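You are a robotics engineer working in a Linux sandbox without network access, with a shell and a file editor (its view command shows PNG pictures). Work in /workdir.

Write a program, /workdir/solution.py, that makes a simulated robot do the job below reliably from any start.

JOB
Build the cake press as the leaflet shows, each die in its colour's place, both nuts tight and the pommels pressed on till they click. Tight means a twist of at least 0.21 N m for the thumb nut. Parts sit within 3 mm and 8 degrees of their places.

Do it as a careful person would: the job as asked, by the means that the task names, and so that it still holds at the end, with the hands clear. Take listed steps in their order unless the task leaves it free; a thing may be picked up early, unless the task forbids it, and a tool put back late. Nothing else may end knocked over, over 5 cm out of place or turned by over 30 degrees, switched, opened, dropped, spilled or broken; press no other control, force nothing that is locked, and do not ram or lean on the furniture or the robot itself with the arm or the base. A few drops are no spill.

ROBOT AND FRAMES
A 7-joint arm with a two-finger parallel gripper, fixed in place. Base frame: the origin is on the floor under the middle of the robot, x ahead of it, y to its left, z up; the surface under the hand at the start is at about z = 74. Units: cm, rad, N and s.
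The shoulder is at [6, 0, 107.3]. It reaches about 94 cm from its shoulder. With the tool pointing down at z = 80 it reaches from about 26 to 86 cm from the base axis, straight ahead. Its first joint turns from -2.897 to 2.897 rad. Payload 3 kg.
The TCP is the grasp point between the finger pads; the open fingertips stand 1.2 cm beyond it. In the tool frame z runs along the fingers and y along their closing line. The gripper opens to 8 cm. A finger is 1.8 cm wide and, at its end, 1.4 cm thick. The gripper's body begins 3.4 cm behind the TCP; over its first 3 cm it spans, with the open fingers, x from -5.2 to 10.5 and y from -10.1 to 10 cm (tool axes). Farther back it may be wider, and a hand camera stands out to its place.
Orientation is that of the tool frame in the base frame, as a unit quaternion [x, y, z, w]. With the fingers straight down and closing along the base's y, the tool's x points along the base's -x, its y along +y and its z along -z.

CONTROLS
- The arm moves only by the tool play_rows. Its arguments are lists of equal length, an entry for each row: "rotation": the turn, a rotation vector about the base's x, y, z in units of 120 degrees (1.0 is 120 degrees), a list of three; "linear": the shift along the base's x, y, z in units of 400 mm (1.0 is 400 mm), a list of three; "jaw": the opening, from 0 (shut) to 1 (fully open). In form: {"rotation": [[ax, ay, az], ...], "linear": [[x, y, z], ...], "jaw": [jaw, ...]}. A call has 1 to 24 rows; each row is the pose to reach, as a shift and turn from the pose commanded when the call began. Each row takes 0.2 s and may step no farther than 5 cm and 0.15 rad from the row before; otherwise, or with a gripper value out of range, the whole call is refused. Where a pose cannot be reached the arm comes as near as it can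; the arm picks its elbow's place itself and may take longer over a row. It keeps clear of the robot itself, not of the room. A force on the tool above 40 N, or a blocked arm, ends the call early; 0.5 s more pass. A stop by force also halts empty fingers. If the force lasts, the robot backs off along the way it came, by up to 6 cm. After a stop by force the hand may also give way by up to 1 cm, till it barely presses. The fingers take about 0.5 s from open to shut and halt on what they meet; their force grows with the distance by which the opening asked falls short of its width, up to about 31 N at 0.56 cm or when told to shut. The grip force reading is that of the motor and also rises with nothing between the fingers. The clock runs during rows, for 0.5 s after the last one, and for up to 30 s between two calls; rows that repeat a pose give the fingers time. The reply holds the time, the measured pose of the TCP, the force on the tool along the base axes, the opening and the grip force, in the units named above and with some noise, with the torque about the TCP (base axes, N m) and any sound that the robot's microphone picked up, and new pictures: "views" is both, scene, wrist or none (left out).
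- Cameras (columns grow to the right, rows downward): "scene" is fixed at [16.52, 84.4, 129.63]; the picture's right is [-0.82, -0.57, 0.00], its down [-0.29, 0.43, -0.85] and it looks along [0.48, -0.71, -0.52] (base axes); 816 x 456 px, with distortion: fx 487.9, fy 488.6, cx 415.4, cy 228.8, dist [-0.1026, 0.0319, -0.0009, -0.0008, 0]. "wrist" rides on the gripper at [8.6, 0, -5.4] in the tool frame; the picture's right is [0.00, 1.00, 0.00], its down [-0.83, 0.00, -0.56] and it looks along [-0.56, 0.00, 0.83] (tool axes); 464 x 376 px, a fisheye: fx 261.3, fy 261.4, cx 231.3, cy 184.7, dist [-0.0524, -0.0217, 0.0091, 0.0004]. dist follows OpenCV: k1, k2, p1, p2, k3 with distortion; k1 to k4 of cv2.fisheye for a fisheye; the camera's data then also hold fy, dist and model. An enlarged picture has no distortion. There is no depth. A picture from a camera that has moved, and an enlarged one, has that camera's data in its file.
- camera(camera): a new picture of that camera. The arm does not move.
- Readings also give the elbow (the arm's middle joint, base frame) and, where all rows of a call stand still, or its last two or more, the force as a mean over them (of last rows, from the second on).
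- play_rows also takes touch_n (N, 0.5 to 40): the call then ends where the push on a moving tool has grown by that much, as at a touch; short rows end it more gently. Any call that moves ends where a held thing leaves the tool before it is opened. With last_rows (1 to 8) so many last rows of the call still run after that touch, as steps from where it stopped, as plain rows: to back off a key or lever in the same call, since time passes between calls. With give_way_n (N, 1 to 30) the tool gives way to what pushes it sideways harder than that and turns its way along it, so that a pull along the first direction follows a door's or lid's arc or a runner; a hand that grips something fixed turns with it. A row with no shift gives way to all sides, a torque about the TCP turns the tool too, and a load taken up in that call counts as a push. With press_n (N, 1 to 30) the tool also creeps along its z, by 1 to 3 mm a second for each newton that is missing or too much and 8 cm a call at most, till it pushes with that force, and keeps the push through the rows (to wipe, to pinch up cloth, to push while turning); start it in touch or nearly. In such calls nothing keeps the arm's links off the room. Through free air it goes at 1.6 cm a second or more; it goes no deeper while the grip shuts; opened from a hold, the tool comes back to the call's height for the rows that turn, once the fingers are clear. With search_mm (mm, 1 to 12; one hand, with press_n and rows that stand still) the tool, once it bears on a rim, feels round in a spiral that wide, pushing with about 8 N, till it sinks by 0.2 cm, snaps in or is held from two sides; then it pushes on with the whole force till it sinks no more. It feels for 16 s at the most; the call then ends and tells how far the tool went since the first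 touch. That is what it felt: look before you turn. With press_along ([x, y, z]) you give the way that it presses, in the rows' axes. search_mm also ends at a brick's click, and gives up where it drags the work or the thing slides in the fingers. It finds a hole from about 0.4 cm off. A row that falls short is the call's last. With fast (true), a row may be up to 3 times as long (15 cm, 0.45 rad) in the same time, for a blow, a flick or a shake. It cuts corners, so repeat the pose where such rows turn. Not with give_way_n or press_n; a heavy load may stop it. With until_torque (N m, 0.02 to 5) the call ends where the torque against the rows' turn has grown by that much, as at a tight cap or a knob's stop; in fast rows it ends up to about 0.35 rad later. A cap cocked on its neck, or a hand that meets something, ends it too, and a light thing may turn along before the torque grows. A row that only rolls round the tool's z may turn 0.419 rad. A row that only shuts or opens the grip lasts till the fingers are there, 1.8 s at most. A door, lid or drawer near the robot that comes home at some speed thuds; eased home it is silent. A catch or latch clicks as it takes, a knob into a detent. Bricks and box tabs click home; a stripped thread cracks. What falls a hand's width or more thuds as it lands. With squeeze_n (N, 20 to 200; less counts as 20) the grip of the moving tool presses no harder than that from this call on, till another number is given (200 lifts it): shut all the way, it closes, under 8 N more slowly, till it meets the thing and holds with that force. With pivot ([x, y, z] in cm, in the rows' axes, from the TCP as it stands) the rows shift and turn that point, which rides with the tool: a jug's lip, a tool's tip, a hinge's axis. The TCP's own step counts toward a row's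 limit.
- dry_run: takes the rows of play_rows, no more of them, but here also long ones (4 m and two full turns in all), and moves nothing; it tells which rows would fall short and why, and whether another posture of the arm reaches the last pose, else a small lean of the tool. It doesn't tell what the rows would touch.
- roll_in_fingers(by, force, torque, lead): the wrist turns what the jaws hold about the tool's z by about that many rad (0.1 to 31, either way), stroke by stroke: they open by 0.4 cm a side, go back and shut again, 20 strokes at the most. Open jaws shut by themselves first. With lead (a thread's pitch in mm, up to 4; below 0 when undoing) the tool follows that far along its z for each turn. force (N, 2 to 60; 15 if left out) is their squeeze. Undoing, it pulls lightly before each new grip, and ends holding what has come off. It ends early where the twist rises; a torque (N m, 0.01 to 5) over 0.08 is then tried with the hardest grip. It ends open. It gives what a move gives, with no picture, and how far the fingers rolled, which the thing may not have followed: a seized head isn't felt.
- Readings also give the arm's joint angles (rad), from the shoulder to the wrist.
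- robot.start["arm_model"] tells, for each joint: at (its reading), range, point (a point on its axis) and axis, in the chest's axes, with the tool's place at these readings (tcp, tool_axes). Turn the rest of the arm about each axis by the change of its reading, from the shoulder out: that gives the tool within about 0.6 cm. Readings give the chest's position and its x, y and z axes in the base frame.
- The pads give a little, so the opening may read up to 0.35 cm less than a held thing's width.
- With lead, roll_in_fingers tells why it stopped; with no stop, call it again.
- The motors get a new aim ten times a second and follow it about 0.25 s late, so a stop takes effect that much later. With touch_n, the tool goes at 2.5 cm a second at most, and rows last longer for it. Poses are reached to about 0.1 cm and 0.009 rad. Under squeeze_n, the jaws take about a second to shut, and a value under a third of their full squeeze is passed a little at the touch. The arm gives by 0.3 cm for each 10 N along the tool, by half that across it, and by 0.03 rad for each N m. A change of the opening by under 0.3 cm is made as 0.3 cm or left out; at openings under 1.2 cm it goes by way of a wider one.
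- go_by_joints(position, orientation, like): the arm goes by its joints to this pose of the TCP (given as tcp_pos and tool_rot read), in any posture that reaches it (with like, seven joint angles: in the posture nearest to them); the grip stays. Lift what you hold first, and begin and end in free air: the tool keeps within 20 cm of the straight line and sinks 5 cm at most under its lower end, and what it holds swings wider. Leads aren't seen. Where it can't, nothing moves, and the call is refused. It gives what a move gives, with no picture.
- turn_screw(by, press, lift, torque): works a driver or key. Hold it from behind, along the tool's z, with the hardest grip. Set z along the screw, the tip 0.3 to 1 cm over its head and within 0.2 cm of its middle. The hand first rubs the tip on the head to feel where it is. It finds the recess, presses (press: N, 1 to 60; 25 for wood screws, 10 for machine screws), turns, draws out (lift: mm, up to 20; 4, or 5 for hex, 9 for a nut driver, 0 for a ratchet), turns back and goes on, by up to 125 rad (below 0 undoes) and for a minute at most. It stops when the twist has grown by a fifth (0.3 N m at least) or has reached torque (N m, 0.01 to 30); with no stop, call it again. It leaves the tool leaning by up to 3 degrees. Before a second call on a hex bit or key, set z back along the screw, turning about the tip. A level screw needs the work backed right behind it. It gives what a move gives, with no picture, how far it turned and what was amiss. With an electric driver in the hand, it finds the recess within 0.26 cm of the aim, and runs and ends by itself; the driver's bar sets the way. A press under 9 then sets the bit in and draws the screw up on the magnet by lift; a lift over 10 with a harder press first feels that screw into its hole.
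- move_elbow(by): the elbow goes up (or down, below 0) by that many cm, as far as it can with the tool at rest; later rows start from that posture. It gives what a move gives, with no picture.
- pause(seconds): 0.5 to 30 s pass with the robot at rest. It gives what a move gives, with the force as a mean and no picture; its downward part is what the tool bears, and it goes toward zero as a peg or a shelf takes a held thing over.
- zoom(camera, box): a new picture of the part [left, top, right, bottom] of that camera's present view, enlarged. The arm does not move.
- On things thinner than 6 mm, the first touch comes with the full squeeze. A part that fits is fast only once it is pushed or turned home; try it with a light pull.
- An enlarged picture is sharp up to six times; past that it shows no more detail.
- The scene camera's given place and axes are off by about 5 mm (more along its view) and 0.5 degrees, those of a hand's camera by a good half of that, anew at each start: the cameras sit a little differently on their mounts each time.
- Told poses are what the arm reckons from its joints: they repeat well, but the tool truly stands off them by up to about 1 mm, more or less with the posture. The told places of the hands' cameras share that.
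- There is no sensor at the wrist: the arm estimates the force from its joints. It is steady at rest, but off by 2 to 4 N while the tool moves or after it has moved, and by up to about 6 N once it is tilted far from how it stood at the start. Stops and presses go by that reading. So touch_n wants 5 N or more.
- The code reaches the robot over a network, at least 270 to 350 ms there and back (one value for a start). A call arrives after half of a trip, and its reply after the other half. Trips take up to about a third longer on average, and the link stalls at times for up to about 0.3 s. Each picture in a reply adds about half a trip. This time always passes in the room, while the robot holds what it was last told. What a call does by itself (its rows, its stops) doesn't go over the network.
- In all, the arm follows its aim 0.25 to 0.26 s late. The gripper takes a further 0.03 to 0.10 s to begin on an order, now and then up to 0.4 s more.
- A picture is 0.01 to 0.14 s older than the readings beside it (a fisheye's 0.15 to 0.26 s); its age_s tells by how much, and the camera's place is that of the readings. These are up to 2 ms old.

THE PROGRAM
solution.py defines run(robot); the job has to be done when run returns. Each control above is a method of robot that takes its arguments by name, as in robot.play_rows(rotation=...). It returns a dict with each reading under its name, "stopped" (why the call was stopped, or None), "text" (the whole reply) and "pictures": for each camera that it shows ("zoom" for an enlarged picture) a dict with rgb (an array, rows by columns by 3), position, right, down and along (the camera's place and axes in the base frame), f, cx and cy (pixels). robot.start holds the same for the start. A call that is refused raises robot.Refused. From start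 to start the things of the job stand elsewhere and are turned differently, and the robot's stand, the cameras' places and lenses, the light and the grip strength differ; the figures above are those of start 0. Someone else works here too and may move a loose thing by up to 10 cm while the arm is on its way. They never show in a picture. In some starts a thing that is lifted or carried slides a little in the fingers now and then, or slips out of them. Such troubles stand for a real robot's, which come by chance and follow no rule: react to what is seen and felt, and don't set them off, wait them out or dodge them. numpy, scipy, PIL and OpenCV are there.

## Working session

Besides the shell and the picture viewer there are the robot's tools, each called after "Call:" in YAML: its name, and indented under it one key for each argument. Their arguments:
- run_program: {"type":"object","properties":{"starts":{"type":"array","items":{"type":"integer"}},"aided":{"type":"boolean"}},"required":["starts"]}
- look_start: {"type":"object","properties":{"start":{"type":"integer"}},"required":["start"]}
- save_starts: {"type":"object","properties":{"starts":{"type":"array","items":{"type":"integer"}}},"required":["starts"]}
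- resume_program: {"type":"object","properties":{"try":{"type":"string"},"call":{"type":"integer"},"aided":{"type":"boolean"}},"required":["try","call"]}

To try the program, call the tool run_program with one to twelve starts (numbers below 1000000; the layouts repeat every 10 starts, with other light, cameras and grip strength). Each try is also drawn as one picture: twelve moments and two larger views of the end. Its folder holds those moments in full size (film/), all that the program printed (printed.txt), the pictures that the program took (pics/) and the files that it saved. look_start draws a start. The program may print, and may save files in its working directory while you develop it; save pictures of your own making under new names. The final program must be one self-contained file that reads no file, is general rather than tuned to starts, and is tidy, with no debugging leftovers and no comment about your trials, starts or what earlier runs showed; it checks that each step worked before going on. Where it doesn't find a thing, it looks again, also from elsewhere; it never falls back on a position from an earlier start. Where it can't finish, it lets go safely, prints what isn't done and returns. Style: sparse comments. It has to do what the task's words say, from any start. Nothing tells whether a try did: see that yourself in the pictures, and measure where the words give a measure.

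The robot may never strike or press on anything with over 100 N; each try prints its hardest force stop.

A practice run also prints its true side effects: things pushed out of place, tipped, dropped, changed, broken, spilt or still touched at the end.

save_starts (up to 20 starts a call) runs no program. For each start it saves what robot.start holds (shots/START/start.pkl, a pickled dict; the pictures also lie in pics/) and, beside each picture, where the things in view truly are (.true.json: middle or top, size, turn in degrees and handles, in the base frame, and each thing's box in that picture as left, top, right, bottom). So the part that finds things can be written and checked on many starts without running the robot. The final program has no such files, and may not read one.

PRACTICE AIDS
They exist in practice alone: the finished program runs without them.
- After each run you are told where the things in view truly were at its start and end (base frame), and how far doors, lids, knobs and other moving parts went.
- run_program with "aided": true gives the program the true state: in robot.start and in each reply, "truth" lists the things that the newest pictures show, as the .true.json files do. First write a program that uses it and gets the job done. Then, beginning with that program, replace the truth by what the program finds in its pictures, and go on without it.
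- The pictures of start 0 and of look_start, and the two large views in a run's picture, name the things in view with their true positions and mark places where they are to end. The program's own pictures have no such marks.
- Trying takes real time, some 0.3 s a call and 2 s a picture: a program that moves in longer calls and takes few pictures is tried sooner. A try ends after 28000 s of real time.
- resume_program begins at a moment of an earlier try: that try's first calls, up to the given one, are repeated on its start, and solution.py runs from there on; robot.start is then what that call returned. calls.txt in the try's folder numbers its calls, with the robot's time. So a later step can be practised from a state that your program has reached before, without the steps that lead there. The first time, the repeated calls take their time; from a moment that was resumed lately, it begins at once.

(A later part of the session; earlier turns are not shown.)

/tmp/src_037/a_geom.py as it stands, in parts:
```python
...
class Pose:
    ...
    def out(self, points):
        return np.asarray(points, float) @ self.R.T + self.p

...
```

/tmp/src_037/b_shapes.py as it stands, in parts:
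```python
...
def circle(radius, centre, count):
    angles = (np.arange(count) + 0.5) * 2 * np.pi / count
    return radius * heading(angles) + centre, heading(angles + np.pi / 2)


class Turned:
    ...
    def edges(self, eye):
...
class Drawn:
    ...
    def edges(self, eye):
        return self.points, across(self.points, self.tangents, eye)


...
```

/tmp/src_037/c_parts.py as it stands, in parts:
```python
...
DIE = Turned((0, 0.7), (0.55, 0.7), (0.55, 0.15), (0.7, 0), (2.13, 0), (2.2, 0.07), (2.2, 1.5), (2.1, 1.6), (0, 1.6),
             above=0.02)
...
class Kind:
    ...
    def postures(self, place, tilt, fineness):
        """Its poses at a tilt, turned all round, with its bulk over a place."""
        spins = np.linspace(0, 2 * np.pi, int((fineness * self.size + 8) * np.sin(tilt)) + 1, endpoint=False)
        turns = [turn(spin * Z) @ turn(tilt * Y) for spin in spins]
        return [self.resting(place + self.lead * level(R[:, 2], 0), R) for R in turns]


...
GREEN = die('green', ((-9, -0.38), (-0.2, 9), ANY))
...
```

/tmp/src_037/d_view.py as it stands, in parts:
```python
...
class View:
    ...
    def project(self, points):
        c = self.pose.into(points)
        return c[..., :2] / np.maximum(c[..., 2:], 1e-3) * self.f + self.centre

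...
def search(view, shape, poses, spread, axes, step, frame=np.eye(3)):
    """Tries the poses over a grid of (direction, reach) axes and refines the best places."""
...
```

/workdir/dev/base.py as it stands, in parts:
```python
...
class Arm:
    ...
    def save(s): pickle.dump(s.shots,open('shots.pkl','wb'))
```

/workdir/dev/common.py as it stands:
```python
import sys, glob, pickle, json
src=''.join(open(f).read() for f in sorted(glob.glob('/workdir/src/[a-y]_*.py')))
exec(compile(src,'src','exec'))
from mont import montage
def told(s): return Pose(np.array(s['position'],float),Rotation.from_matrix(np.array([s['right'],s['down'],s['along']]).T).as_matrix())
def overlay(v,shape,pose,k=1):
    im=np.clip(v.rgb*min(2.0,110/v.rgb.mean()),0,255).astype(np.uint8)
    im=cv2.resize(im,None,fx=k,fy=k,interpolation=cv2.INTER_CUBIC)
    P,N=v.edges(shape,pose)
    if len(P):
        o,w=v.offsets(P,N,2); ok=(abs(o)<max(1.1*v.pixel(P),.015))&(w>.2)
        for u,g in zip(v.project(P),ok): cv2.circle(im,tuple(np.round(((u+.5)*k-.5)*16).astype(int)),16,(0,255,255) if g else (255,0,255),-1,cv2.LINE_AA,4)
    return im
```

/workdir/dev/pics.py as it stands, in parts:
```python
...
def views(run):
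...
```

```bash
cd /workdir; cat src/e_map.py src/f_arm.py; cat dev/t_x.py; cat dev/t_torture.py
```

```text
def best_patch(mask, cell, reach, yaws, weights):
    """Score, cell and yaw at which a mask fits best to the weights(u, v) laid over it."""
    half, best = int(reach / cell), (-1.0, None, 0.0)
    y, x = np.mgrid[-half:half + 1, -half:half + 1] * cell
    for yaw in yaws:
        parts = weights(x * np.cos(yaw) + y * np.sin(yaw), y * np.cos(yaw) - x * np.sin(yaw))
        kernel = sum(weight * part / part.sum() for weight, part in parts)
        score = cv2.filter2D(mask.astype(np.float32), -1, kernel, borderType=cv2.BORDER_CONSTANT)
        if score.max() > best[0]:
            best = float(score.max()), np.unravel_index(score.argmax(), score.shape), yaw
    return best


class Ground:
    """A wide view redrawn from straight above, for finding things on the table."""
    CELL = 0.14

    def __init__(self, view, table):
        self.view, self.table, self.z = view, table, table + 1.6
        rays = np.c_[(corners([((0, 0), view.size)]) - view.centre) / view.f, np.ones(4)] @ view.pose.R.T
        feet = view.pose.p + rays * ((self.z - view.pose.p[2]) / np.minimum(rays[:, 2:], -0.4))
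        xs, ys = np.meshgrid(*(np.arange(a, b, self.CELL) for a, b in zip(feet.min(0)[:2], feet.max(0))))
        self.points = np.dstack([xs, ys, np.full_like(xs, self.z)])
        self.inside = view.shows(self.points, 2)
        self.middle = np.median(self.points[self.inside], 0)
        rgb = cv2.GaussianBlur(view.sample(view.rgb, self.points), (0, 0), 0.7)
        logs = np.log(rgb + 8)
        tint = np.dstack([-np.diff(logs), logs[..., 1]])
        woody = self.inside & self.within(tint, ((0.06, 0.45), (0.15, 0.65), ANY))
        self.tint = tint - np.median(tint[woody if woody.any() else self.inside], 0)
        self.wood = self.inside & self.within(self.tint, ((-0.12, 0.16), (-0.13, 0.2), (-1.0, 0.6)))
        soft = rgb @ View.MIX.T
        gy, gx = np.gradient(soft, axis=(0, 1))
        slope = np.sqrt((gx * gx + gy * gy).sum(2)) + 1e-6
        weight = self.inside / (slope * (slope + 0.05 * (soft[..., 0] + 20)))
        self.grain = (gx * gx - gy * gy).sum(2) * weight, (2 * gx * gy).sum(2) * weight

    @staticmethod
    def within(tint, ranges):
        low, high = np.array(ranges).T
        return ((tint > low) & (tint < high)).all(-1)

    def scale(self, height):
        return (self.view.pose.p[2] - self.z) / (self.view.pose.p[2] - self.table - height)

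    def foot(self, point, height):
        return level(self.view.pose.p + (point - self.view.pose.p) / self.scale(height), self.table)

    def rounds(self, kinds=ROUND, rise=0.0):
        """(score, kind, place) of every circle with the size and colour of a part on the wood, or this much higher."""
        found = []
        for kind in kinds:
            radius = kind.face[0] * self.scale(kind.face[1] + rise) / self.CELL
            y, x = np.mgrid[2 * (slice(-int(radius + 3), int(radius + 3) + 1),)]
            r = np.hypot(x, y) + 1e-9
            ring = np.exp(-((r - radius) ** 2))
            ring /= ring.sum() * r * r
            score = sum(cv2.filter2D(g, -1, ring * k, borderType=cv2.BORDER_CONSTANT)
                        for g, k in zip(self.grain, (x * x - y * y, 2 * x * y)))
            spokes = heading(np.arange(32) * np.pi / 16)[:, :2]
            for at in np.argwhere((score > 0.42) & (score == ndimage.maximum_filter(score, 15))):
                face, around = (tuple(np.clip(np.rint(at + spokes * d), 0, np.array(score.shape) - 1).astype(int).T)
                                for d in (0.68 * radius, radius + 1.0 / self.CELL))
                if (self.inside[face].all() and (rise or self.wood[around].mean() > 0.4)
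                        and self.within(np.median(self.tint[face], 0), kind.tint)):
                    found.append((float(score[tuple(at)]), kind, self.foot(self.points[tuple(at)], kind.face[1])))
        return sorted(found, key=lambda f: -f[0])

    def slab(self, kind):
        """Score and pose of the patch that looks most like a long part."""
        def weights(u, v):
            out = np.maximum(np.abs(u) - kind.length / 2, np.abs(v) - kind.width / 2)
            body = (out < 0) & ~((np.hypot(wrap(u, PITCH), v) < kind.face[0]) & (np.abs(u) < 1.5 * PITCH))
            return (1, body), (-1, (out < 1.5) & ~body)

        mask = cv2.blur((self.within(self.tint, kind.tint) & self.inside).astype(np.float32), (3, 3))
        score, cell, yaw = best_patch(mask[::3, ::3], 3 * self.CELL / self.scale(kind.face[1]), kind.length / 2 + 3,
                                      np.radians(np.arange(0, 180, 2)), weights)
        place = self.foot(self.points[::3, ::3][cell], kind.face[1])
        return score, Pose(place + (kind.face[1] - kind.height) * Z, turn(yaw * Z))

    def drawn(self, points):
        eye = self.view.pose.p
        return eye + (points - eye) * self.scale(points[..., 2:] - self.table)

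    def cells(self, points):
        return ((self.drawn(points) - self.points[0, 0])[..., :2] / self.CELL).astype(np.float32)

    def at(self, points, layer):
        return cv2.remap(np.asarray(layer, np.float32), self.cells(points), None, cv2.INTER_LINEAR)

    def behind(self, points):
        hull = cv2.convexHull(self.cells(points)).astype(np.int32)
        mask = cv2.fillConvexPoly(np.zeros(self.wood.shape, np.uint8), hull, 1)
        return cv2.polylines(mask, [hull], True, 1, 5) > 0

    def patches(self, kind, where, known):
        """Places of patches, of about a part's colour, that are neither wood nor one of the known things."""
        odd, coloured = self.inside & ~self.wood & where, self.within(self.tint, kind.tint)
        stark = ndimage.binary_opening(coloured & ~self.wood, iterations=2)
        for thing in known:
            odd &= ~self.behind(thing.points()) | (stark & ~self.within(self.tint, thing.kind.tint))
        labels, count = ndimage.label(ndimage.binary_dilation(odd, iterations=3))
        coloured, places = coloured | (kind is TUBES), []
        for label in range(1, count + 1):
            patch = (labels == label) & odd
            middle = self.points[patch].mean(0)
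            if 0.8 < patch.sum() * self.CELL ** 2 < 45 and coloured[patch].mean() > 0.2:
                places += [self.foot(middle, 1.3)] * (not self.view.hidden(middle[None])[0])
        return places


class Arm:
    """Moves the hand. A stance is radius, bearing, height, twist against the bearing, and lean (x, y)."""
    UPPER_ARM, FOREARM, CRANK, OFFSET, FLANGE = 32.7, 39.3, 0.212, 8.8, 20.7
    TWISTS = np.radians([-102, 192])

    def __init__(self, robot):
        self.robot, self.reading, self.jaw = robot, robot.start, 8.0
        self.aim, self.loaded, self.sounds, self.shunned = self.pose, False, '', []
        self.shoulder = np.add(robot.start['chest position'], robot.start['arm_model']['point'][1])

    @property
    def pose(self):
        return Pose(np.array(self.reading['tcp_pos'], float), Rotation.from_quat(self.reading['tool_rot']).as_matrix())

    @property
    def opening(self):
        return self.reading['opening']

    def bearing(self, point):
        return float(np.arctan2(point[1] - self.shoulder[1], point[0] - self.shoulder[0]))

    def stance(self, pose):
        lean, bearing = swing(-Z, pose.R[:, 2]), self.bearing(pose.p)
        twist = Pose(pose.p, turn(-lean) @ pose.R @ DOWN).yaw - bearing
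        middle = self.TWISTS.mean()
        return np.array([apart(pose.p, self.shoulder), bearing, pose.p[2], middle + wrap(twist - middle), *lean[:2]])

    def posed(self, stance):
        radius, bearing, z, twist, *lean = stance
        return Pose(level(self.shoulder + radius * heading(bearing), z),
                    turn([*lean, 0]) @ turn((bearing + twist) * Z) @ DOWN)

    def at(self, point, twist=0.0, lean=0.0):
        """The hand at a point; with a lean above 0 the fingers point away from the robot."""
        bearing = self.bearing(point)
        return self.posed([apart(point, self.shoulder), bearing, point[2], twist,
                           *lean * heading(bearing - np.pi / 2)[:2]])

    def posture(self, pose):
        """With the elbow up: the wrist's centre, the forearm's direction, the direction from the wrist to the
        tool's axis, and how much steeper than the forearm the tool points."""
        along = pose.R[:, 2]
        wrist = flange = pose.p - self.FLANGE * along
        for _ in range(4):
            line = wrist - self.shoulder
            span, ahead = np.linalg.norm(line), unit(level(line, 0))
            cosine = (span ** 2 + self.FOREARM ** 2 - self.UPPER_ARM ** 2) / (2 * span * self.FOREARM)
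            slope = np.arcsin(line[2] / span) - np.arccos(min(cosine, 1)) - self.CRANK
            forearm = ahead * np.cos(slope) + Z * np.sin(slope)
            out = unit(forearm - (forearm @ along) * along)
            out *= np.copysign(1, out @ ahead)
            wrist = flange - self.OFFSET * out
        return wrist, forearm, out, np.arctan2(-along[2], along @ ahead) + slope

    def limbs(self, pose):
        """The forearm's direction, the front ends of it and of the lobe on its left, and their thickness.
        A wrist that is nearly straight rolls to share the hand's twist; the elbow swings to share a sideways lean."""
        wrist, forearm, out, bend = self.posture(pose)
        along, ends = pose.R[:, 2], []
        for roll in (0, np.interp(bend, (0.15, 0.45, 0.6), (0.65, 0.4, 0)) * np.sign(0.8 - self.stance(pose)[3])):
            rolled = turn(roll * along) @ out
            ends += [wrist + self.OFFSET * (out - rolled) + left * np.cross(rolled, along) for left in (0, 7.5)]
        return forearm, np.array(ends), 6.3 + 7 * abs(along @ heading(self.bearing(pose.p) + np.pi / 2))

    def reaches(self, pose, spare=0.0):
        wrist, _, out, bend = self.posture(pose)
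        x, y, _ = -out @ pose.R
        twists = np.array([self.stance(pose)[3], np.arctan2(y, x)])
        return (21.5 + spare < np.linalg.norm(wrist - self.shoulder) < 71.8 - spare
                and (np.abs(wrap(twists - self.TWISTS.mean())) < np.ptp(self.TWISTS) / 2).all()
                and (pose.R[2, 2] < -0.995 or bend > 0.15)
                and not any(np.less(pose.gap(bad), (1.5, 0.3)).all() for bad in self.shunned))

    @contextmanager
    def trying(self, goal):
        """A pose on the way to which the arm is stopped is not chosen again."""
        try:
            yield
        except Stopped:
            self.shunned.append(goal)
            raise

    def ask(self, control, **arguments):
        try:
            return getattr(self.robot, control)(**arguments)
        except self.robot.Refused as refusal:
            raise Trouble(f'{control} was refused: {refusal}') from None

    def call(self, control, **arguments):
        self.reading = self.ask(control, **arguments)
        self.aim = self.pose
        self.sounds += str(self.reading.get('heard', ''))
        if self.loaded and (self.opening < 0.4 or 'left the tool' in str(self.reading['stopped'])):
            self.loaded = False
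            raise Trouble('the part slipped out of the fingers')
        return self.reading['stopped']

    def play(self, poses, **options):
        """Runs through the poses, one a row. Returns why it was stopped, or None."""
        for first in range(0, len(poses), 24):
            rows, aim = poses[first:first + 24], self.aim
            stopped = self.call('play_rows', linear=[((row.p - aim.p) / 40).tolist() for row in rows],
                                rotation=[(turn_of(row.R @ aim.R.T) / np.radians(120)).tolist() for row in rows],
                                jaw=[self.jaw / 8] * len(rows), **options)
            if stopped:
                return stopped
            if 'press_n' not in options:
                if np.greater(self.pose.gap(rows[-1]), (1.0, 0.07)).any():
                    return 'it fell short'
                # The joints move in small steps, so a reading only nudges the belief in what was commanded.
                self.aim = rows[-1].toward(self.pose, 0.25 if first + 24 >= len(poses) else 0)
        return None

    def follow(self, path, step=4.5, **options):
        """Goes along a path with a soft start and end, by at most step cm a row."""
        path = [self.aim, *path]
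        marks = np.cumsum([0] + [max(np.divide(a.gap(b), (step, min(0.04 * step + 0.01, 0.135)))) + 1e-9
                                 for a, b in zip(path, path[1:])])
        count = int(np.ceil(marks[-1])) + (2 if step > 1 else 0)
        speeds = np.minimum(np.minimum(np.arange(count) + 1, count - np.arange(count)), 2 if step > 1 else 1)
        places = np.interp(np.cumsum(speeds) / speeds.sum() * marks[-1], marks, np.arange(len(path)))
        legs = np.minimum(places.astype(int), len(path) - 2)
        return self.play([path[i].toward(path[i + 1], s - i) for i, s in zip(legs, places)], **options)

    def go(self, *path, step=4.5):
        stopped = self.follow(path, step)
        if stopped:
            raise Stopped(f'the arm was stopped: {stopped}')

    def creep(self, goal):
        """Goes slowly, and no further than to a touch."""
        if self.follow([goal], 0.5, touch_n=12):
            raise Stopped('the hand met something on its way')

    def grip(self, opening):
        self.jaw = float(np.clip(opening, 0, 8))
        self.play([self.aim] * 4)

    def raise_elbow(self):
        if abs(self.reading['joint angles'][2]) > 0.45:
            self.call('move_elbow', by=25)

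def run(robot):
    import os
    run_, state, n = _CASE
    b = _load(robot, f'/workdir/runs/{run_}/state{state:02d}.pkl', Builder); arm = b.arm; step = b.steps[0]
    gone = min(b.room.loose(step.kind), key=lambda t: (not t.stray, not b.grasp_for(t), apart(t.middle, b.base.pose.p)))
    b.room.strike(gone); arm.jaw = arm.opening
    if step.kind is PLATE: b.room.things.append(Thing(REST, gone.pose.moved(-REST.height * Z)))
    b.room.things.append(Thing(step.kind, b.seat_of(step), fitted=True, stray=True))
    try:
        for _ in range(n):
            b.persist(b.fit_part, b.steps[0]); b.steps.pop(0); note('DONE')
    except Trouble as t: print('gave up', t)
    finally: b.withdraw()

# ---- development only: emulated drops ----
_RNG = [None]; _PLAN = {}; _INJ = [None]; _NAME = ['']
def _plan(robot):
    rng = _RNG[0] = np.random.default_rng(int(np.asarray(robot.start['pictures']['scene']['rgb']).sum()))
    for i in range(19):
        if rng.random() < (0.3 if i in (0, 10) else 0.9): _PLAN[i] = ("move", float(rng.uniform(0.62, 0.95)))
    note('PLAN', sorted(_PLAN.items()))
_play = Arm.play
def play(self, poses, **o):
    if _INJ[0] is None or len(poses) < 5: return _play(self, poses, **o)
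    (frac, width), _INJ[0] = _INJ[0], None
    k = max(int(frac * len(poses)), 1); first = max(k - 20, 0)
    if first: _play(self, poses[:first])
    rows, aim = poses[first:k + 2], self.aim
    note('INJECT at', rows[min(k - first, len(rows) - 1)].p)
    self.reading = self.robot.play_rows(linear=[((r.p - aim.p) / 40).tolist() for r in rows], rotation=[(turn_of(r.R @ aim.R.T) / np.radians(120)).tolist() for r in rows],
        jaw=[0 if i < k - first else min((width + 0.9) / 8, 1) for i in range(len(rows))])
    self.aim = self.pose
    try: return _play(self, [self.aim] * 4)
    finally:
        truth = self.robot.camera(camera='scene').get('truth') or []
        note('TRUTH', [(t['centre'], t['tilt']) for t in truth if _NAME[0].split()[0] in t['name']])
Arm.play = play
_aim = Builder.aim
def aim(self, step):
    what = _PLAN.pop(19 - len(self.steps), None); arm = self.arm; _NAME[0] = step.kind.name
    if what and what[0] == 'move': _INJ[0] = (what[1], step.kind.width)
    if what and what[0] == 'tip':
        p = arm.aim.p; away = [level(arm.shoulder + r * heading(arm.bearing(p) + a), self.room.table) for r in (52, 60, 68) for a in np.arange(-1, 1, .1)]
        free = self.room.open_table(); spot = max(away, key=lambda q: min(free(q[None]), 12) - 0.02 * apart(q, p))
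        self.travel(arm.at(spot + 18 * Z, np.pi / 2)); R = turn(np.radians(68 if step.kind is not PLUNGERS else 45) * arm.aim.R[:, 1]) @ arm.aim.R
        arm.go(Pose(arm.aim.p, R))
        low = min(arm.aim.out(self.held.points())[:, 2].min(), arm.aim.out(corners(hand_boxes(5)))[:, 2].min())
        arm.follow([arm.aim.moved((self.room.table + 2 - low) * Z)], 0.5, touch_n=10)
        note('INJECT tip', arm.aim.p, np.degrees((arm.aim @ self.held.pose).tilt))
        arm.loaded = False; arm.grip(8); arm.go(arm.aim.moved(12 * Z)); arm.go(arm.at(arm.aim.p, np.pi / 2)); arm.loaded = True; arm.grip(0)
    return _aim(self, step)
Builder.aim = aim
_run0 = run
def run(robot):
    _plan(robot); _run0(robot)
```

```bash
cd /workdir; cat dev/lg.sh; ls runs | tail -20; grep -n "INJECT" runs/037_start42/printed.txt | head; awk '/INJECT/{n++} n>=3' runs/037_start42/printed.txt | cut -c1-260 | head -70
```

```text
#!/bin/bash
# lg.sh RUN : shortened log
sed 's/stopped in row \([0-9]*\): the force on the tool changed.*as far along as the tool got/TOUCH\1/; s/; the commanded pose is now the measured one//' /workdir/runs/$1/${2:-log}.txt | cut -c1-${3:-200}
031_start31
031_start32
031_start36
031_start37
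032_start40
032_start46
033_start33
033_start35
033_start36
033_start37
033_start38
034_start36
035_start38
036_start33
037_start41
037_start42
037_start44
037_start45
037_start47
037_start49
```

```bash
cd /workdir; grep -n "INJECT" runs/037_start47/printed.txt | tail -2; tail -n 120 runs/037_start47/printed.txt | cut -c1-280 | head -80
```

```text
Try 1: the part slipped out of the fingers.
Try 1: the part slipped out of the fingers.
Try 2: the yellow die was not seen on its seat.
Try 1: the part slipped out of the fingers.
Try 2: the green die was not seen on its seat.
Try 1: the part slipped out of the fingers.
Try 2: the tube was not seen on its seat.
Try 1: the tube is no longer where it was seen.
Try 2: the part slipped out of the fingers.
Try 3: the tube was not seen on its seat.
Try 1: the part slipped out of the fingers.
Try 1: the part slipped out of the fingers.
Try 2: the plunger was not seen on its seat.
Try 1: the part slipped out of the fingers.
Try 2: the plunger has slid in the fingers.
Try 1: the part slipped out of the fingers.
Try 2: the plunger was not seen on its seat.
Try 1: the part slipped out of the fingers.
Try 1: the part slipped out of the fingers.
Try 1: the part slipped out of the fingers.
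Try 1: the part slipped out of the fingers.
Try 1: the part slipped out of the fingers.
Try 1: the part slipped out of the fingers.
Try 2: the thumb nut is no longer where it was seen.
Try 3: the thumb nut is no longer where it was seen.
Try 4: the thumb nut is no longer where it was seen.
Try 5: the thumb nut is no longer where it was seen.
Try 6: the thumb nut is no longer where it was seen.
Try 7: the thumb nut is no longer where it was seen.
Try 8: the thumb nut is no longer where it was seen.
Try 9: the thumb nut is no longer where it was seen.
Stopped, as 9 tries failed. Not fitted: thumb nut, pommel, pommel, pommel.
```

```bash
cd /workdir; dev/lg.sh 037_start42 log 260 | awk '/INJECT/{n++} n>=3' | head -50; echo ......; dev/lg.sh 037_start47 log 260 | tac | awk '{print} /INJECT/{exit}' | tac | head -50
```

```text
#167 INJECT at [53.727 17.895 83.228]
#170 TRUTH [[[54.5 18.1 74.8] 0]]
#170 TROUBLE the part slipped out of the fingers
#174 inspect [54.417 18.114 74.07] [yellow die]
#174   ranked [[yellow die 0 0.85 90 [54.437 18.134 74.857]] [yellow die 180 0.5 15 [54.424 18.129 74.851]] [yellow die 90 0.29 -32 [53.912 17.709 76.277]]]
#177 again yellow die 0.897 [54.447 18.123 74.855] 0
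#180 sight yellow die 0.925 [0.073 0.027 -0.005] [0 0 -0] [-15 0 -0]
#183 grip 4.21 42.8
#185 hold yellow die 0.906 [0.031 -0.034 2.082] [0.025 -0.035 -0.028] [-0.343 0.278 -0.001] 4.21
#188 hold yellow die 0.94 [0.042 -0.037 2.08] [0.011 -0.002 -0.002] [0.083 0.213 0] 4.21
#191 lowered yellow die -0.02 [0.022 0.005 -0.02] [-0.8 -0.3 1.6]
#194 seated yellow die 0.837 [0.076 0.084 -0.068]
#194 STEP state03.pkl
#199 sight green die 0.899 [0.111 -0.001 0.009] [-0 0 -0] [15 0 -0]
#202 grip 4.24 43.2
#204 hold green die 0.893 [0.017 -0.043 2.059] [0.037 -0.037 -0.035] [-0.174 0.203 -0] 4.24
#204 INJECT at [56.925 9.571 82.134]
#207 TRUTH [[[53.9 11.6 75.8] 180]]
#207 TROUBLE the part slipped out of the fingers
#211 inspect [55.254 10.761 74.07] [green die]
#211   ranked [[green die 0 0.23 -49 [54.234 11.771 74.891]] [green die 90 0.19 -52 [54.021 11.629 76.268]] [green die 180 0.25 -66 [54.244 11.741 74.945]]]
#211   ranked [[green die 180 0.7 67 ^ [53.824 11.542 75.829]] [green die 180 0.69 65 ^ [53.827 11.543 75.825]] [green die 180 0.69 65 ^ [53.828 11.543 75.822]]]
#214   ranked [[green die 180 0.69 64 ^ [53.86 11.559 75.775]] [green die 180 0.69 64 ^ [53.861 11.559 75.774]] [green die 180 0.69 64 ^ [53.861 11.559 75.774]]]
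#217 again green die 0.697 [53.876 11.537 75.78] 179.896
#220 sight green die 0.748 [-0.012 0.17 0.063] [0.594 0.526 0.001] [121.466 13.671 13.671]
#223 grip 4.29 43.3
#225 hold green die 0.789 [-0.025 -0.04 -0.051] [-0.004 -0.047 -0.045] [0.205 0.212 -0] 4.29
#225 park [38.333 36.256 76.536] 102.105 90 [90.408 -38.689 -43.879]
#230 hold green die 0.793 [-0.023 -0.039 -0.053] [0.002 0.001 -0.002] [-0.153 0.117 -0] 4.29
#231 set down [-0 0.002 -0.087] TOUCH13 [1.326 0.667 -0.201 2.136 -1.012 1.056 -0.426]
#236 again green die 0.625 [38.123 35.494 76.269] 90
#237 inspect [38.459 35.88 74.07] [green die]
#237   ranked [[green die 90 0.63 33 [38.13 35.504 76.259]] [green die 0 0.15 -66 [37.615 35.905 74.87]] [green die 180 0.17 -95 [38.837 34.493 74.87]]]
#237   ranked [[green die 90 0.69 35 ^ [37.569 34.922 77.487]] [green die 90 0.63 33 [38.13 35.504 76.259]] [green die 90 0.62 32 ^ [38.121 35.503 76.271]]]
#240   ranked [[green die 90 0.54 10 ^ [38.149 35.534 76.204]] [green die 90 0.53 9 ^ [38.147 35.53 76.213]] [green die 90 0.54 6 ^ [38.161 35.543 76.17]]]
#241 inspect [38.551 36.054 74.07] [green die]
#241   ranked [[green die 90 0.62 32 [38.125 35.477 76.243]] [green die 0 0.17 -62 [37.562 35.928 74.865]] [green die 180 0.17 -93 [38.908 34.546 74.875]]]
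#241   ranked [[green die 90 0.62 33 ^ [38.143 35.504 76.184]] [green die 90 0.62 33 ^ [38.142 35.503 76.187]] [green die 90 0.62 32 [38.125 35.477 76.243]]]
#244   ranked [[green die 90 0.54 10 ^ [38.15 35.514 76.168]] [green die 90 0.53 9 ^ [38.149 35.514 76.17]] [green die 90 0.49 7 [38.154 35.507 76.172]]]
#244 TROUBLE the green die is no longer where it was seen
#248 inspect [38.66 35.768 74.07] [green die]
#248   ranked [[green die 90 0.7 70 [38.157 35.476 76.253]] [green die 0 0.2 -56 [37.408 36.118 74.869]] [green die 180 0.21 -82 [38.491 36.153 74.875]]]
#248   ranked [[green die 90 0.7 70 [38.157 35.476 76.253]] [green die 90 0.74 65 ^ [38.224 35.525 76.1]] [green die 90 0.72 59 ^ [38.21 35.515 76.128]]]
#251   ranked [[green die 90 0.58 35 [38.138 35.466 76.299]] [green die 90 0.58 23 ^ [38.088 35.432 76.423]] [green die 90 0.58 22 ^ [38.084 35.429 76.431]]]
#254 again green die 0.568 [38.111 35.44 76.296] 90
#255 inspect [38.478 35.849 74.07] [green die]
#255   ranked [[green die 90 0.55 19 [38.136 35.465 76.244]] [green die 0 0.19 -59 [37.49 35.897 74.866]] [green die 180 0.16 -96 [39.026 34.639 74.867]]]
#255   ranked [[green die 90 0.65 28 ^ [37.562 34.875 77.438]] [green die 89 0.63 25 ^ [37.565 34.839 77.478]] [green die 90 0.55 19 [38.136 35.465 76.244]]]
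#258   ranked [[green die 90 0.52 6 ^ [38.207 35.566 76.052]] [green die 90 0.47 4 [38.204 35.534 76.108]] [green die 90 0.46 -6 ^ [38.214 35.554 76.058]]]
#259 inspect [38.568 36.03 74.07] [green die]
......
#1277 INJECT at [59.868 -2.848 84.442]
#1280 TRUTH []
#1280 TROUBLE the part slipped out of the fingers
#1284 inspect [56.749 2.822 74.04] [thumb nut]
#1284   ranked [[thumb nut 180 0.95 125 [57.152 2.992 74.824]] [thumb nut 0 0.68 36 [56.91 2.904 74.784]] [thumb nut 40 0.55 15 [56.886 3.017 75.27]]]
#1287 again thumb nut 0.936 [57.195 2.979 74.822] 180
#1290 sight thumb nut 0.881 [0.006 -0.082 0.011] [-0 -0 -0] [-18.343 -1.251 -4.669]
#1293 grip 3.11 25.7
#1295 hold thumb nut 0.779 [0.043 -0.034 -0.301] [0.035 -0.03 -0.097] [-0.036 1.419 -0.001] 3.11
#1295 park [49.667 2.88 75.726] 179.07 180 [-18.441 -1.39 -5.321]
#1298 hold thumb nut 0.857 [-0.056 -0.027 -0.208] [-0.099 0.007 0.094] [-0.082 0.747 0] 3.11
#1299 set down [0.191 -0.025 -0.064] TOUCH12 [0.059 0.435 -0.038 2.585 -0.302 0.031 0.581]
#1304 again thumb nut 0.932 [49.738 2.944 74.867] 180
#1307 sight thumb nut 0.995 [-0.006 0.012 0.001] [-0 0 -0] [71.135 -47.33 12.682]
#1310 grip 3.11 26
#1312 hold thumb nut 1 [-0.012 -0.012 0.056] [-0.072 -0.017 0.076] [0.004 -1.192 0] 3.11
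#1312 park [49.941 2.123 75.91] 99.637 90 [102.259 28.979 7.758]
#1315 hold thumb nut 1 [0.042 -0.013 0.01] [0.055 -0.001 -0.046] [-0.03 0.258 -0] 3.11
#1316 set down [0.02 -0.08 0.01] TOUCH12 [-0.806 0.59 0.665 2.426 0.251 0.482 -2.257]
#1322 again thumb nut 0.649 [49.864 2.422 75.655] 90
#1323 inspect [50.047 2.43 74.04] [thumb nut]
#1323   ranked [[thumb nut 90 0.66 33 [49.882 2.4 75.657]] [thumb nut 40 0.4 -9 [49.51 2.309 75.251]] [thumb nut 0 0.3 -24 [50.009 3.101 74.864]]]
#1323   ranked [[thumb nut 93 0.77 44 ^ [48.654 2.262 77.393]] [thumb nut 83 0.71 34 ^ [48.525 2.765 77.397]] [thumb nut 90 0.66 33 [49.882 2.4 75.657]]]
#1326   ranked [[thumb nut 86 0.65 19 ^ [48.896 2.815 77.024]] [thumb nut 90 0.49 7 [49.914 2.409 75.619]] [thumb nut 85 0.52 2 ^ [48.84 2.787 76.832]]]
#1329 sight thumb nut 0.289 [0.533 -0.807 -0.001] [1.034 0.438 19.296] [99.092 28.389 5.923]
#1329 TROUBLE the thumb nut is no longer where it was seen
#1333 again thumb nut 0.743 [48.837 2.917 77.012] 86.743
#1336 sight thumb nut 0.297 [1.011 -0.72 -0.001] [1.302 0.373 12.72] [99.457 28.335 6.173]
#1336 TROUBLE the thumb nut is no longer where it was seen
#1340 again thumb nut 0.716 [48.602 2.866 77.009] 87.062
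#1343 sight thumb nut 0.289 [0.954 -0.798 0] [0 0.001 17.143] [99.235 28.365 6.036]
#1343 TROUBLE the thumb nut is no longer where it was seen
#1347 again thumb nut 0.727 [48.825 2.93 77.012] 86.869
#1350 sight thumb nut 0.291 [0.996 -0.806 -0.001] [0.578 0.149 9.121] [99.332 28.347 6.119]
#1350 TROUBLE the thumb nut is no longer where it was seen
#1354 again thumb nut 0.632 [48.954 2.971 77.016] 86.652
#1357 sight thumb nut 0.273 [0.908 -0.742 -0.001] [0.655 0.206 10.429] [99.744 28.297 6.347]
#1357 TROUBLE the thumb nut is no longer where it was seen
#1361 again thumb nut 0.724 [48.617 2.863 77.014] 86.838
#1364 sight thumb nut 0.291 [0.909 -0.767 -0.001] [0.421 0.181 18.707] [99.238 28.365 6.035]
#1364 TROUBLE the thumb nut is no longer where it was seen
#1368 again thumb nut 0.712 [48.544 2.885 77.015] 86.812
#1371 sight thumb nut 0.292 [0.917 -0.861 -0.001] [0.654 0.244 17.225] [99.169 28.369 6.018]
#1371 TROUBLE the thumb nut is no longer where it was seen
#1375 again thumb nut 0.705 [48.806 2.93 77.017] 86.725
#1378 sight thumb nut 0.295 [0.781 -0.804 0] [-0.065 -0.022 15.782] [99.279 28.352 6.094]
#1378 TROUBLE the thumb nut is no longer where it was seen
#1380 end 4030.304 474.514
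```

```bash
cd /workdir; dev/lg.sh 037_start41 log 260 | tac | awk '{print} /INJECT/{exit}' | tac | head -70; cat dev/strayset.py; cat dev/off.py
```

```text
#344 INJECT at [66.889 0.385 84.906]
#347 TRUTH [[[72.4 0.4 76.7] 79] [[83.1 24.2 75.7] 0] [[63.6 -7.5 77.3] 0]]
#347 TROUBLE the part slipped out of the fingers
#351 seated tube 0.093 [0.163 -0.168 -0.329]
#351 TROUBLE the tube was not seen on its seat
#357 base support 0.708
#357 base again [-0.062 0.009 -0] 0.054
#360 inspect [57.787 7.661 74.02] [tube]
#360   ranked [[tube 90 0.35 -26 [57.799 8.862 76.484]] [tube 0 0.13 -91 [59.336 9.245 75.672]]]
#360   ranked [[tube 48 0.52 5 ^ [59.215 5.131 79.629]] [tube 132 0.52 4 ^ [59.22 5.129 79.68]] [tube 132 0.51 1 ^ [57.387 5.767 77.492]]]
#361 inspect [68.865 -4.495 74.02] [tube]
#361   ranked [[tube 90 0.19 -210 [67.555 -3.283 76.482]] [tube 0 0.15 -234 [67.273 -3.444 75.695]]]
#361   ranked [[tube 111 0.75 64 ^ [67.966 -2.688 78.03]] [tube 69 0.74 63 ^ [67.991 -2.689 78.012]] [tube 111 0.72 56 ^ [67.697 -6.425 77.092]]]
#364   ranked [[tube 111 0.51 3 ^ [67.969 -2.699 78.039]] [tube 69 0.51 3 ^ [67.99 -2.702 78.009]] [tube 111 0.48 -4 ^ [68.175 -6.061 78.37]]]
#373 inspect [67.405 43.127 74.02] [tube]
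#373   ranked [[tube 90 0.21 -62 [67.291 44.634 76.477]] [tube 0 0.09 -103 [66.093 44.455 75.671]]]
#373   ranked [[tube 100 0.34 -41 ^ [66.924 44.789 77.366]] [tube 81 0.24 -68 ^ [66.644 44.921 76.208]] [tube 91 0.23 -70 ^ [67.558 45.021 76.945]]]
#374 inspect [61.027 43.089 74.02] [tube]
#374   ranked [[tube 90 0.53 13 [61.059 44.138 76.482]] [tube 0 0.12 -95 [61.867 43.822 75.669]]]
#374   ranked [[tube 91 0.75 64 ^ [61.076 44.709 76.736]] [tube 89 0.75 63 ^ [61.105 44.76 76.667]] [tube 85 0.38 -32 ^ [59.993 44.009 77.075]]]
#377   ranked [[tube 89 0.44 -16 ^ [61.097 44.928 76.304]] [tube 91 0.44 -16 ^ [61.067 44.912 76.301]]]
#378 inspect [93.305 12.519 74.02] [tube]
#378   ranked [[tube 90 0.21 -50 [94.497 10.938 76.48]] [tube 0 0.15 -84 [91.908 13.618 75.669]]]
#378   ranked [[tube 84 0.75 65 ^ [92.182 12.951 76.622]] [tube 96 0.76 63 ^ [92.373 12.996 77.607]] [tube 101 0.77 57 ^ [93.694 11.463 77.217]]]
#381   ranked [[tube 96 0.48 -4 ^ [93.008 12.822 76.825]] [tube 101 0.4 -19 ^ [91.464 12.024 80.414]]]
#382 inspect [67.626 51.895 74.02] [tube]
#382   ranked [[tube 90 0.31 -37 [67.668 52.655 76.475]] [tube 0 0.12 -92 [68.516 53.49 75.67]]]
#382   ranked [[tube 101 0.55 12 ^ [66.51 51.637 77.94]] [tube 79 0.54 9 ^ [66.632 52.079 77.153]] [tube 85 0.38 -27 ^ [68.439 50.172 77.135]]]
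#383 inspect [61.057 49.92 74.02] [tube]
#383   ranked [[tube 90 0.46 2 [61.156 51.225 76.473]] [tube 0 0.17 -79 [61.885 51.225 75.669]]]
#383   ranked [[tube 89 0.74 62 ^ [61.117 51.335 76.331]] [tube 91 0.73 60 ^ [61.104 49.167 77.173]] [tube 83 0.41 -24 ^ [59.588 50.53 77.154]]]
#386   ranked [[tube 89 0.45 -13 ^ [61.112 51.518 76.073]] [tube 91 0.42 -21 ^ [61.081 49.928 76.074]]]
#387 inspect [54.771 46.067 74.02] [tube]
#387   ranked [[tube 90 0.2 -64 [55.045 47.425 76.48]] [tube 0 0.11 -98 [56.246 45.995 75.668]]]
#387   ranked [[tube 84 0.38 -32 ^ [56.053 48.004 77.041]] [tube 89 0.28 -56 ^ [55.131 47.538 77.09]] [tube 52 0.22 -71 ^ [56.719 45.701 78.455]]]
#390 inspect [60.567 -47.394 74.02] [tube]
#390   ranked [[tube 90 0.39 -15 [60.697 -46.52 76.474]] [tube 0 0.2 -70 [61.613 -47.113 75.671]]]
#390   ranked [[tube 92 0.47 -8 ^ [60.729 -45.95 76.629]] [tube 92 0.44 -15 ^ [60.797 -44.244 79.285]] [tube 131 0.24 -71 ^ [59.312 -46.515 77.074]]]
#391 inspect [75.451 -59.648 74.02] [tube]
#391   ranked [[tube 90 0.19 -72 [77.001 -58.049 76.474]] [tube 0 0.11 -94 [74.462 -59.283 75.668]]]
#391   ranked [[tube 131 0.69 49 ^ [74.078 -59.669 76.901]] [tube 49 0.69 49 ^ [74.954 -59.243 77.346]] [tube 49 0.69 48 ^ [76.564 -59.235 77.354]]]
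#394   ranked [[tube 49 0.36 -37 ^ [76.304 -59.995 76.48]]]
#397 inspect [64.869 32.756 73.977] [thumb nut]
#397   ranked [[thumb nut 0 1 19 [64.918 32.79 74.805]] [thumb nut 180 1 19 [65.343 33.216 74.807]] [thumb nut 90 0.73 6 [65.3 33.357 75.594]]]
#398 inspect [58.399 -7.95 74.02] [tube]
#398   ranked [[tube 90 0.2 -207 [59.841 -8.56 76.48]] [tube 0 0.19 -232 [60.081 -9.128 75.672]]]
#398   ranked [[tube 121 0.73 59 ^ [59.127 -8.199 78.888]] [tube 121 0.73 59 ^ [59.282 -8.279 78.632]] [tube 58 0.72 57 ^ [56.462 -7.99 78.357]]]
#401   ranked [[tube 58 0.42 -19 ^ [55.577 -7.503 79.761]] [tube 60 0.4 -26 ^ [57.091 -7.469 80.573]]]
#402 inspect [66.919 43.009 74.02] [tube]
#402   ranked [[tube 90 0.3 -34 [67.108 44.011 76.479]] [tube 0 0.18 -53 [67.988 43.878 75.668]]]
#402   ranked [[tube 52 0.48 -5 ^ [64.865 43.235 77.515]] [tube 128 0.47 -7 ^ [64.922 43.28 77.494]] [tube 72 0.39 -12 ^ [67.608 43.496 77.14]]]
#405 inspect [58.457 -8.407 74.02] [tube]
#405   ranked [[tube 90 0.18 -70 [59.54 -8.654 76.474]] [tube 0 0.17 -79 [59.417 -9.204 75.675]]]
#405   ranked [[tube 121 0.74 61 ^ [59.066 -8.734 79.02]] [tube 121 0.74 61 ^ [60.293 -7.444 76.953]] [tube 121 0.74 61 ^ [60.251 -9.091 77.081]]]
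#408   ranked [[tube 60 0.45 -13 ^ [57.619 -8.538 79.674]] [tube 58 0.41 -24 ^ [55.503 -8.478 79.893]]]
#409 inspect [67.52 7.104 74.02] [tube]
#409   ranked [[tube 90 0.61 25 [67.267 6.553 76.483]] [tube 0 0.22 -50 [66.191 8.412 75.672]]]
#409   ranked [[tube 51 0.63 31 ^ [69.205 5.271 76.088]] [tube 90 0.61 25 [67.267 6.553 76.483]] [tube 129 0.6 24 ^ [69.029 5.434 76.345]]]
#412   ranked [[tube 76 0.37 -21 ^ [64.234 5.826 78.906]] [tube 104 0.37 -21 ^ [64.218 5.843 78.967]]]
#415 inspect [67.278 43.257 74.02] [tube]
#415   ranked [[tube 90 0.12 -84 [68.757 44.896 76.473]] [tube 0 0.08 -107 [66.175 44.599 75.67]]]
#415   ranked [[tube 104 0.23 -70 ^ [66.467 44.433 77.831]] [tube 76 0.23 -70 ^ [66.42 44.417 77.873]] [tube 105 0.21 -76 ^ [66.575 45.058 76.607]]]
#416 inspect [60.921 43.198 74.02] [tube]
#416   ranked [[tube 90 0.2 -65 [60.424 43.654 76.482]] [tube 0 0.09 -104 [59.892 44.752 75.674]]]
#416   ranked [[tube 97 0.71 55 ^ [60.613 44.745 77.416]] [tube 102 0.33 -44 ^ [59.563 44.657 77.071]] [tube 78 0.33 -45 ^ [59.533 44.655 77.064]]]
#419   ranked [[tube 97 0.43 -19 ^ [60.756 44.98 76.313]]]
#420 inspect [61.032 49.815 74.02] [tube]
#420   ranked [[tube 90 0.22 -60 [60.443 51.188 76.484]] [tube 0 0.09 -104 [61.205 50.42 75.669]]]
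#420   ranked [[tube 97 0.73 59 ^ [60.706 51.05 76.86]] [tube 83 0.73 59 ^ [60.677 51.05 76.851]] [tube 83 0.72 57 ^ [60.679 50.719 76.827]]]
#423   ranked [[tube 83 0.42 -20 ^ [60.766 51.383 76.16]] [tube 83 0.42 -20 ^ [60.759 51.124 76.215]] [tube 97 0.42 -21 ^ [60.795 51.382 76.174]]]
exec(open('/workdir/dev/pics.py').read())
common.note=lambda *a:None
def nums(s): return np.array(re.findall(r'-?[\d.]+',s),float)
def cases(runs):
    out=[]
    for run in runs:
        truth=None; st=None
        for l in open(f'/workdir/runs/{run}/log.txt'):
            n=int(l.split()[0][1:])
            if ' STEP ' in l: st=l.split()[-1]
            elif ' INJECT at' in l: at=nums(l.split('at')[1]); kind=leaflet()[int(st[5:7])].kind
            elif ' TRUTH ' in l: truth=nums(l.split('TRUTH')[1]).reshape(-1,4); tk=kind
            elif ' grip ' in l and truth is not None: truth=None
            elif ' inspect ' in l and truth is not None and l.rstrip().endswith(f'[{tk.name}]'):
                place=nums(l.split('inspect')[1].split(']')[0])
                out.append((run,n,st,tk.name,place,truth))
    return out
_G={}
def setup(c):
    run,n,st,name,place,truth=c
    if run not in _G: _G[run]=views('/workdir/runs/'+run)[0]
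    b=load(f'/workdir/runs/{run}/{st}'); v=_G[run](n); kind=_KINDS[name]
    b.room.things=[t for t in b.room.things if t.fitted or t.kind is not kind]
    loose=[t for t in truth if not any(np.linalg.norm(x.middle-t[:3])<1 for x in b.room.things)]
    seen=[t for t in loose if v.shows(t[None,:3],30)[0] and not v.hidden(t[None,:3])[0] and np.linalg.norm(np.cross(t[:3]-place-1.3*Z,unit(v.pose.p-place-1.3*Z)))<max(2.5,kind.height/2+.5)]
    return b,v,kind,place,(seen[0] if seen else None)
if __name__=='__main__':
    C=cases(sys.argv[1:]); pos=0
    for c in C:
        b,v,kind,place,t=setup(c)
        if t is not None: pos+=1; print(c[:4],t)
    print(len(C),pos)
# offline: load a state without a robot
import sys; sys.path.insert(0,'/workdir/dev')
from common import *
exec(open('/workdir/dev/state.py').read())
def note(*a): print(*a)
class Fake:
    def __init__(s, name):
        d=pickle.load(open(name,'rb'))
        s.start=dict(tcp_pos=d['aim'][0], tool_rot=Rotation.from_matrix(d['aim'][1]).as_quat(), opening=d['jaw'])
def load(name): return _load(Fake(name), name, Builder)
import common
np.set_printoptions(precision=2, suppress=True, legacy='1.25')
common.note = note
```

```bash
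cd /workdir; cat dev/pics.py; cat dev/raw.py; grep -n "green" runs/037_start42/*.txt | grep -v -e log.txt -e printed | head -5; ls runs/037_start42 | head -30
```

```text
# offline access to a run's enlarged pictures by call number
import sys; sys.path.insert(0,'/workdir/dev')
exec(open('/workdir/dev/off.py').read())
import re, os
from PIL import Image
MARGIN=.08
def views(run):
    calls=[]; tcp=None
    for l in open(f'{run}/raw.txt'):
        n=int(l.split()[0][1:])
        if ' zoom ' in l: calls.append((n,tcp,op))
        elif ' camera ' not in l and ' dry_run ' not in l:
            m=re.search(r'\} [\d.]+ \[([^\]]*)\] \[[^\]]*\] ([\d.]+)',l); tcp=np.array(m.group(1).split(),float); op=float(m.group(2))
    fs=sorted(glob.glob(f'{run}/pics/*_zoom.png'),key=lambda f:int(os.path.basename(f).split('_')[0]))
    assert len(fs)==len(calls),(len(fs),len(calls))
    d=pickle.load(open(sorted(glob.glob(f'{run}/state*.pkl'))[-1],'rb')); mount=Pose(*d['mount'])
    def get(n):
        i=[c[0] for c in calls].index(n); s=json.load(open(fs[i][:-3]+'json')); s['rgb']=np.array(Image.open(fs[i]).convert('RGB'))
        t=Pose(calls[i][1],told(s).R); hand=Pose(t.p,t.R@d['axes'].T); cam=t@mount
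        boxes=hand_boxes(calls[i][2])[:6]+np.array([[-MARGIN],[MARGIN]]); eye=hand.into(cam.p)
        def hidden(places):
            rays = hand.into(places) - eye
            cuts = (boxes[:, :, None] - eye) / np.where(np.abs(rays) < 1e-9, 1e-9, rays)
            enter, leave = cuts.min(1).max(-1), cuts.max(1).min(-1)
            return ((enter < np.minimum(leave, 1)) & (leave > 0)).any(0)
        v=View(s,cam,hidden); v.hand=hand
        return v
    return get,d
def centre_at(v,z):
    r=v.pose.R@np.r_[(v.size/2-v.centre)/v.f,1]; return v.pose.p+r*(z-v.pose.p[2])/r[2]
exec(open('/workdir/dev/pics.py').read())
run=sys.argv[1]; get,d=views('runs/'+run); ims=[]
for n in map(int,sys.argv[2:]):
    try: get(n)
    except ValueError: n-=1
    v=get(n); im=np.clip(v.rgb*min(2.2,115/v.rgb.mean()),0,255).astype(np.uint8); im=cv2.resize(im,(400,400)); cv2.putText(im,str(n),(5,25),0,.8,(255,255,0),2); ims.append(im)
while len(ims)%4 and len(ims)>4: ims.append(ims[0]*0)
Image.fromarray(np.vstack([np.hstack(ims[i:i+4]) for i in range(0,len(ims),4)])).save('/tmp/m0.png')
calls.txt
film
film.png
fit_0005_001.jpg
fit_0006_002.jpg
fit_0013_003.jpg
fit_0015_004.jpg
fit_0017_005.jpg
fit_0019_006.jpg
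fit_0021_007.jpg
fit_0023_008.jpg
fit_0025_009.jpg
fit_0027_010.jpg
fit_0029_011.jpg
fit_0033_012.jpg
fit_0034_013.jpg
fit_0035_014.jpg
fit_0036_015.jpg
fit_0037_016.jpg
fit_0038_017.jpg
fit_0039_018.jpg
fit_0039_019.jpg
fit_0042_020.jpg
fit_0043_021.jpg
fit_0044_022.jpg
fit_0052_023.jpg
fit_0053_024.jpg
fit_0054_025.jpg
fit_0055_026.jpg
fit_0056_027.jpg
```

```bash
cd /workdir; cat > /tmp/v42.py <<'E'
exec(open('/workdir/dev/pics.py').read())
get,d=views('/workdir/runs/037_start42')
ims=[]
for n in (236,237,239,248,250,254):
    try: v=get(n)
    except ValueError: print('no',n); continue
    best=None
    for p in GREEN.postures(np.array([38.14,35.49,74.07]),np.pi/2,14):
        r=search(v,DIE,[p],[1,1,.08,0,0,.2],[(X,.3),(Y,.3)],.1)
        if best is None or r[1]>best[1]: best=r
    pose,s=best; print(n,s,pose.out(.8*Z),np.degrees(np.arctan2(pose.R[1,2],pose.R[0,2])),v.pose.p)
    im=np.clip(v.rgb*min(2.2,115/v.rgb.mean()),0,255).astype(np.uint8); k=600/im.shape[0]; im=cv2.resize(im,(600,600))
    for u in v.project(v.edges(DIE,pose)[0]): cv2.circle(im,tuple(int(x) for x in (u+.5)*k),1,(255,0,0),-1)
    ims.append(im)
while len(ims)%3: ims.append(ims[0]*0)
Image.fromarray(np.vstack([np.hstack(ims[i:i+3]) for i in range(0,len(ims),3)])).save('/tmp/m0.png')
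E
python /tmp/v42.py
```

```text
236 0.6219053268432617 [38.13 35.5  76.26] 135.50328029414672 [ 26.92  22.65 106.2 ]
237 0.6176746487617493 [38.12 35.5  76.27] 135.5260595580364 [ 26.92  22.65 106.2 ]
239 0.6139705777168274 [38.1  35.59 76.18] 135.517604664014 [ 33.38  29.02 106.16]
248 0.704068124294281 [38.16 35.48 76.25] -44.40323235127824 [ 19.64  23.3  119.03]
250 0.5286926627159119 [38.14 35.52 76.23] 135.51142495775582 [ 28.62  23.28 119.01]
254 0.5349684357643127 [38.14 35.46 76.24] -44.78451233900899 [ 26.26  22.21 106.18]
```

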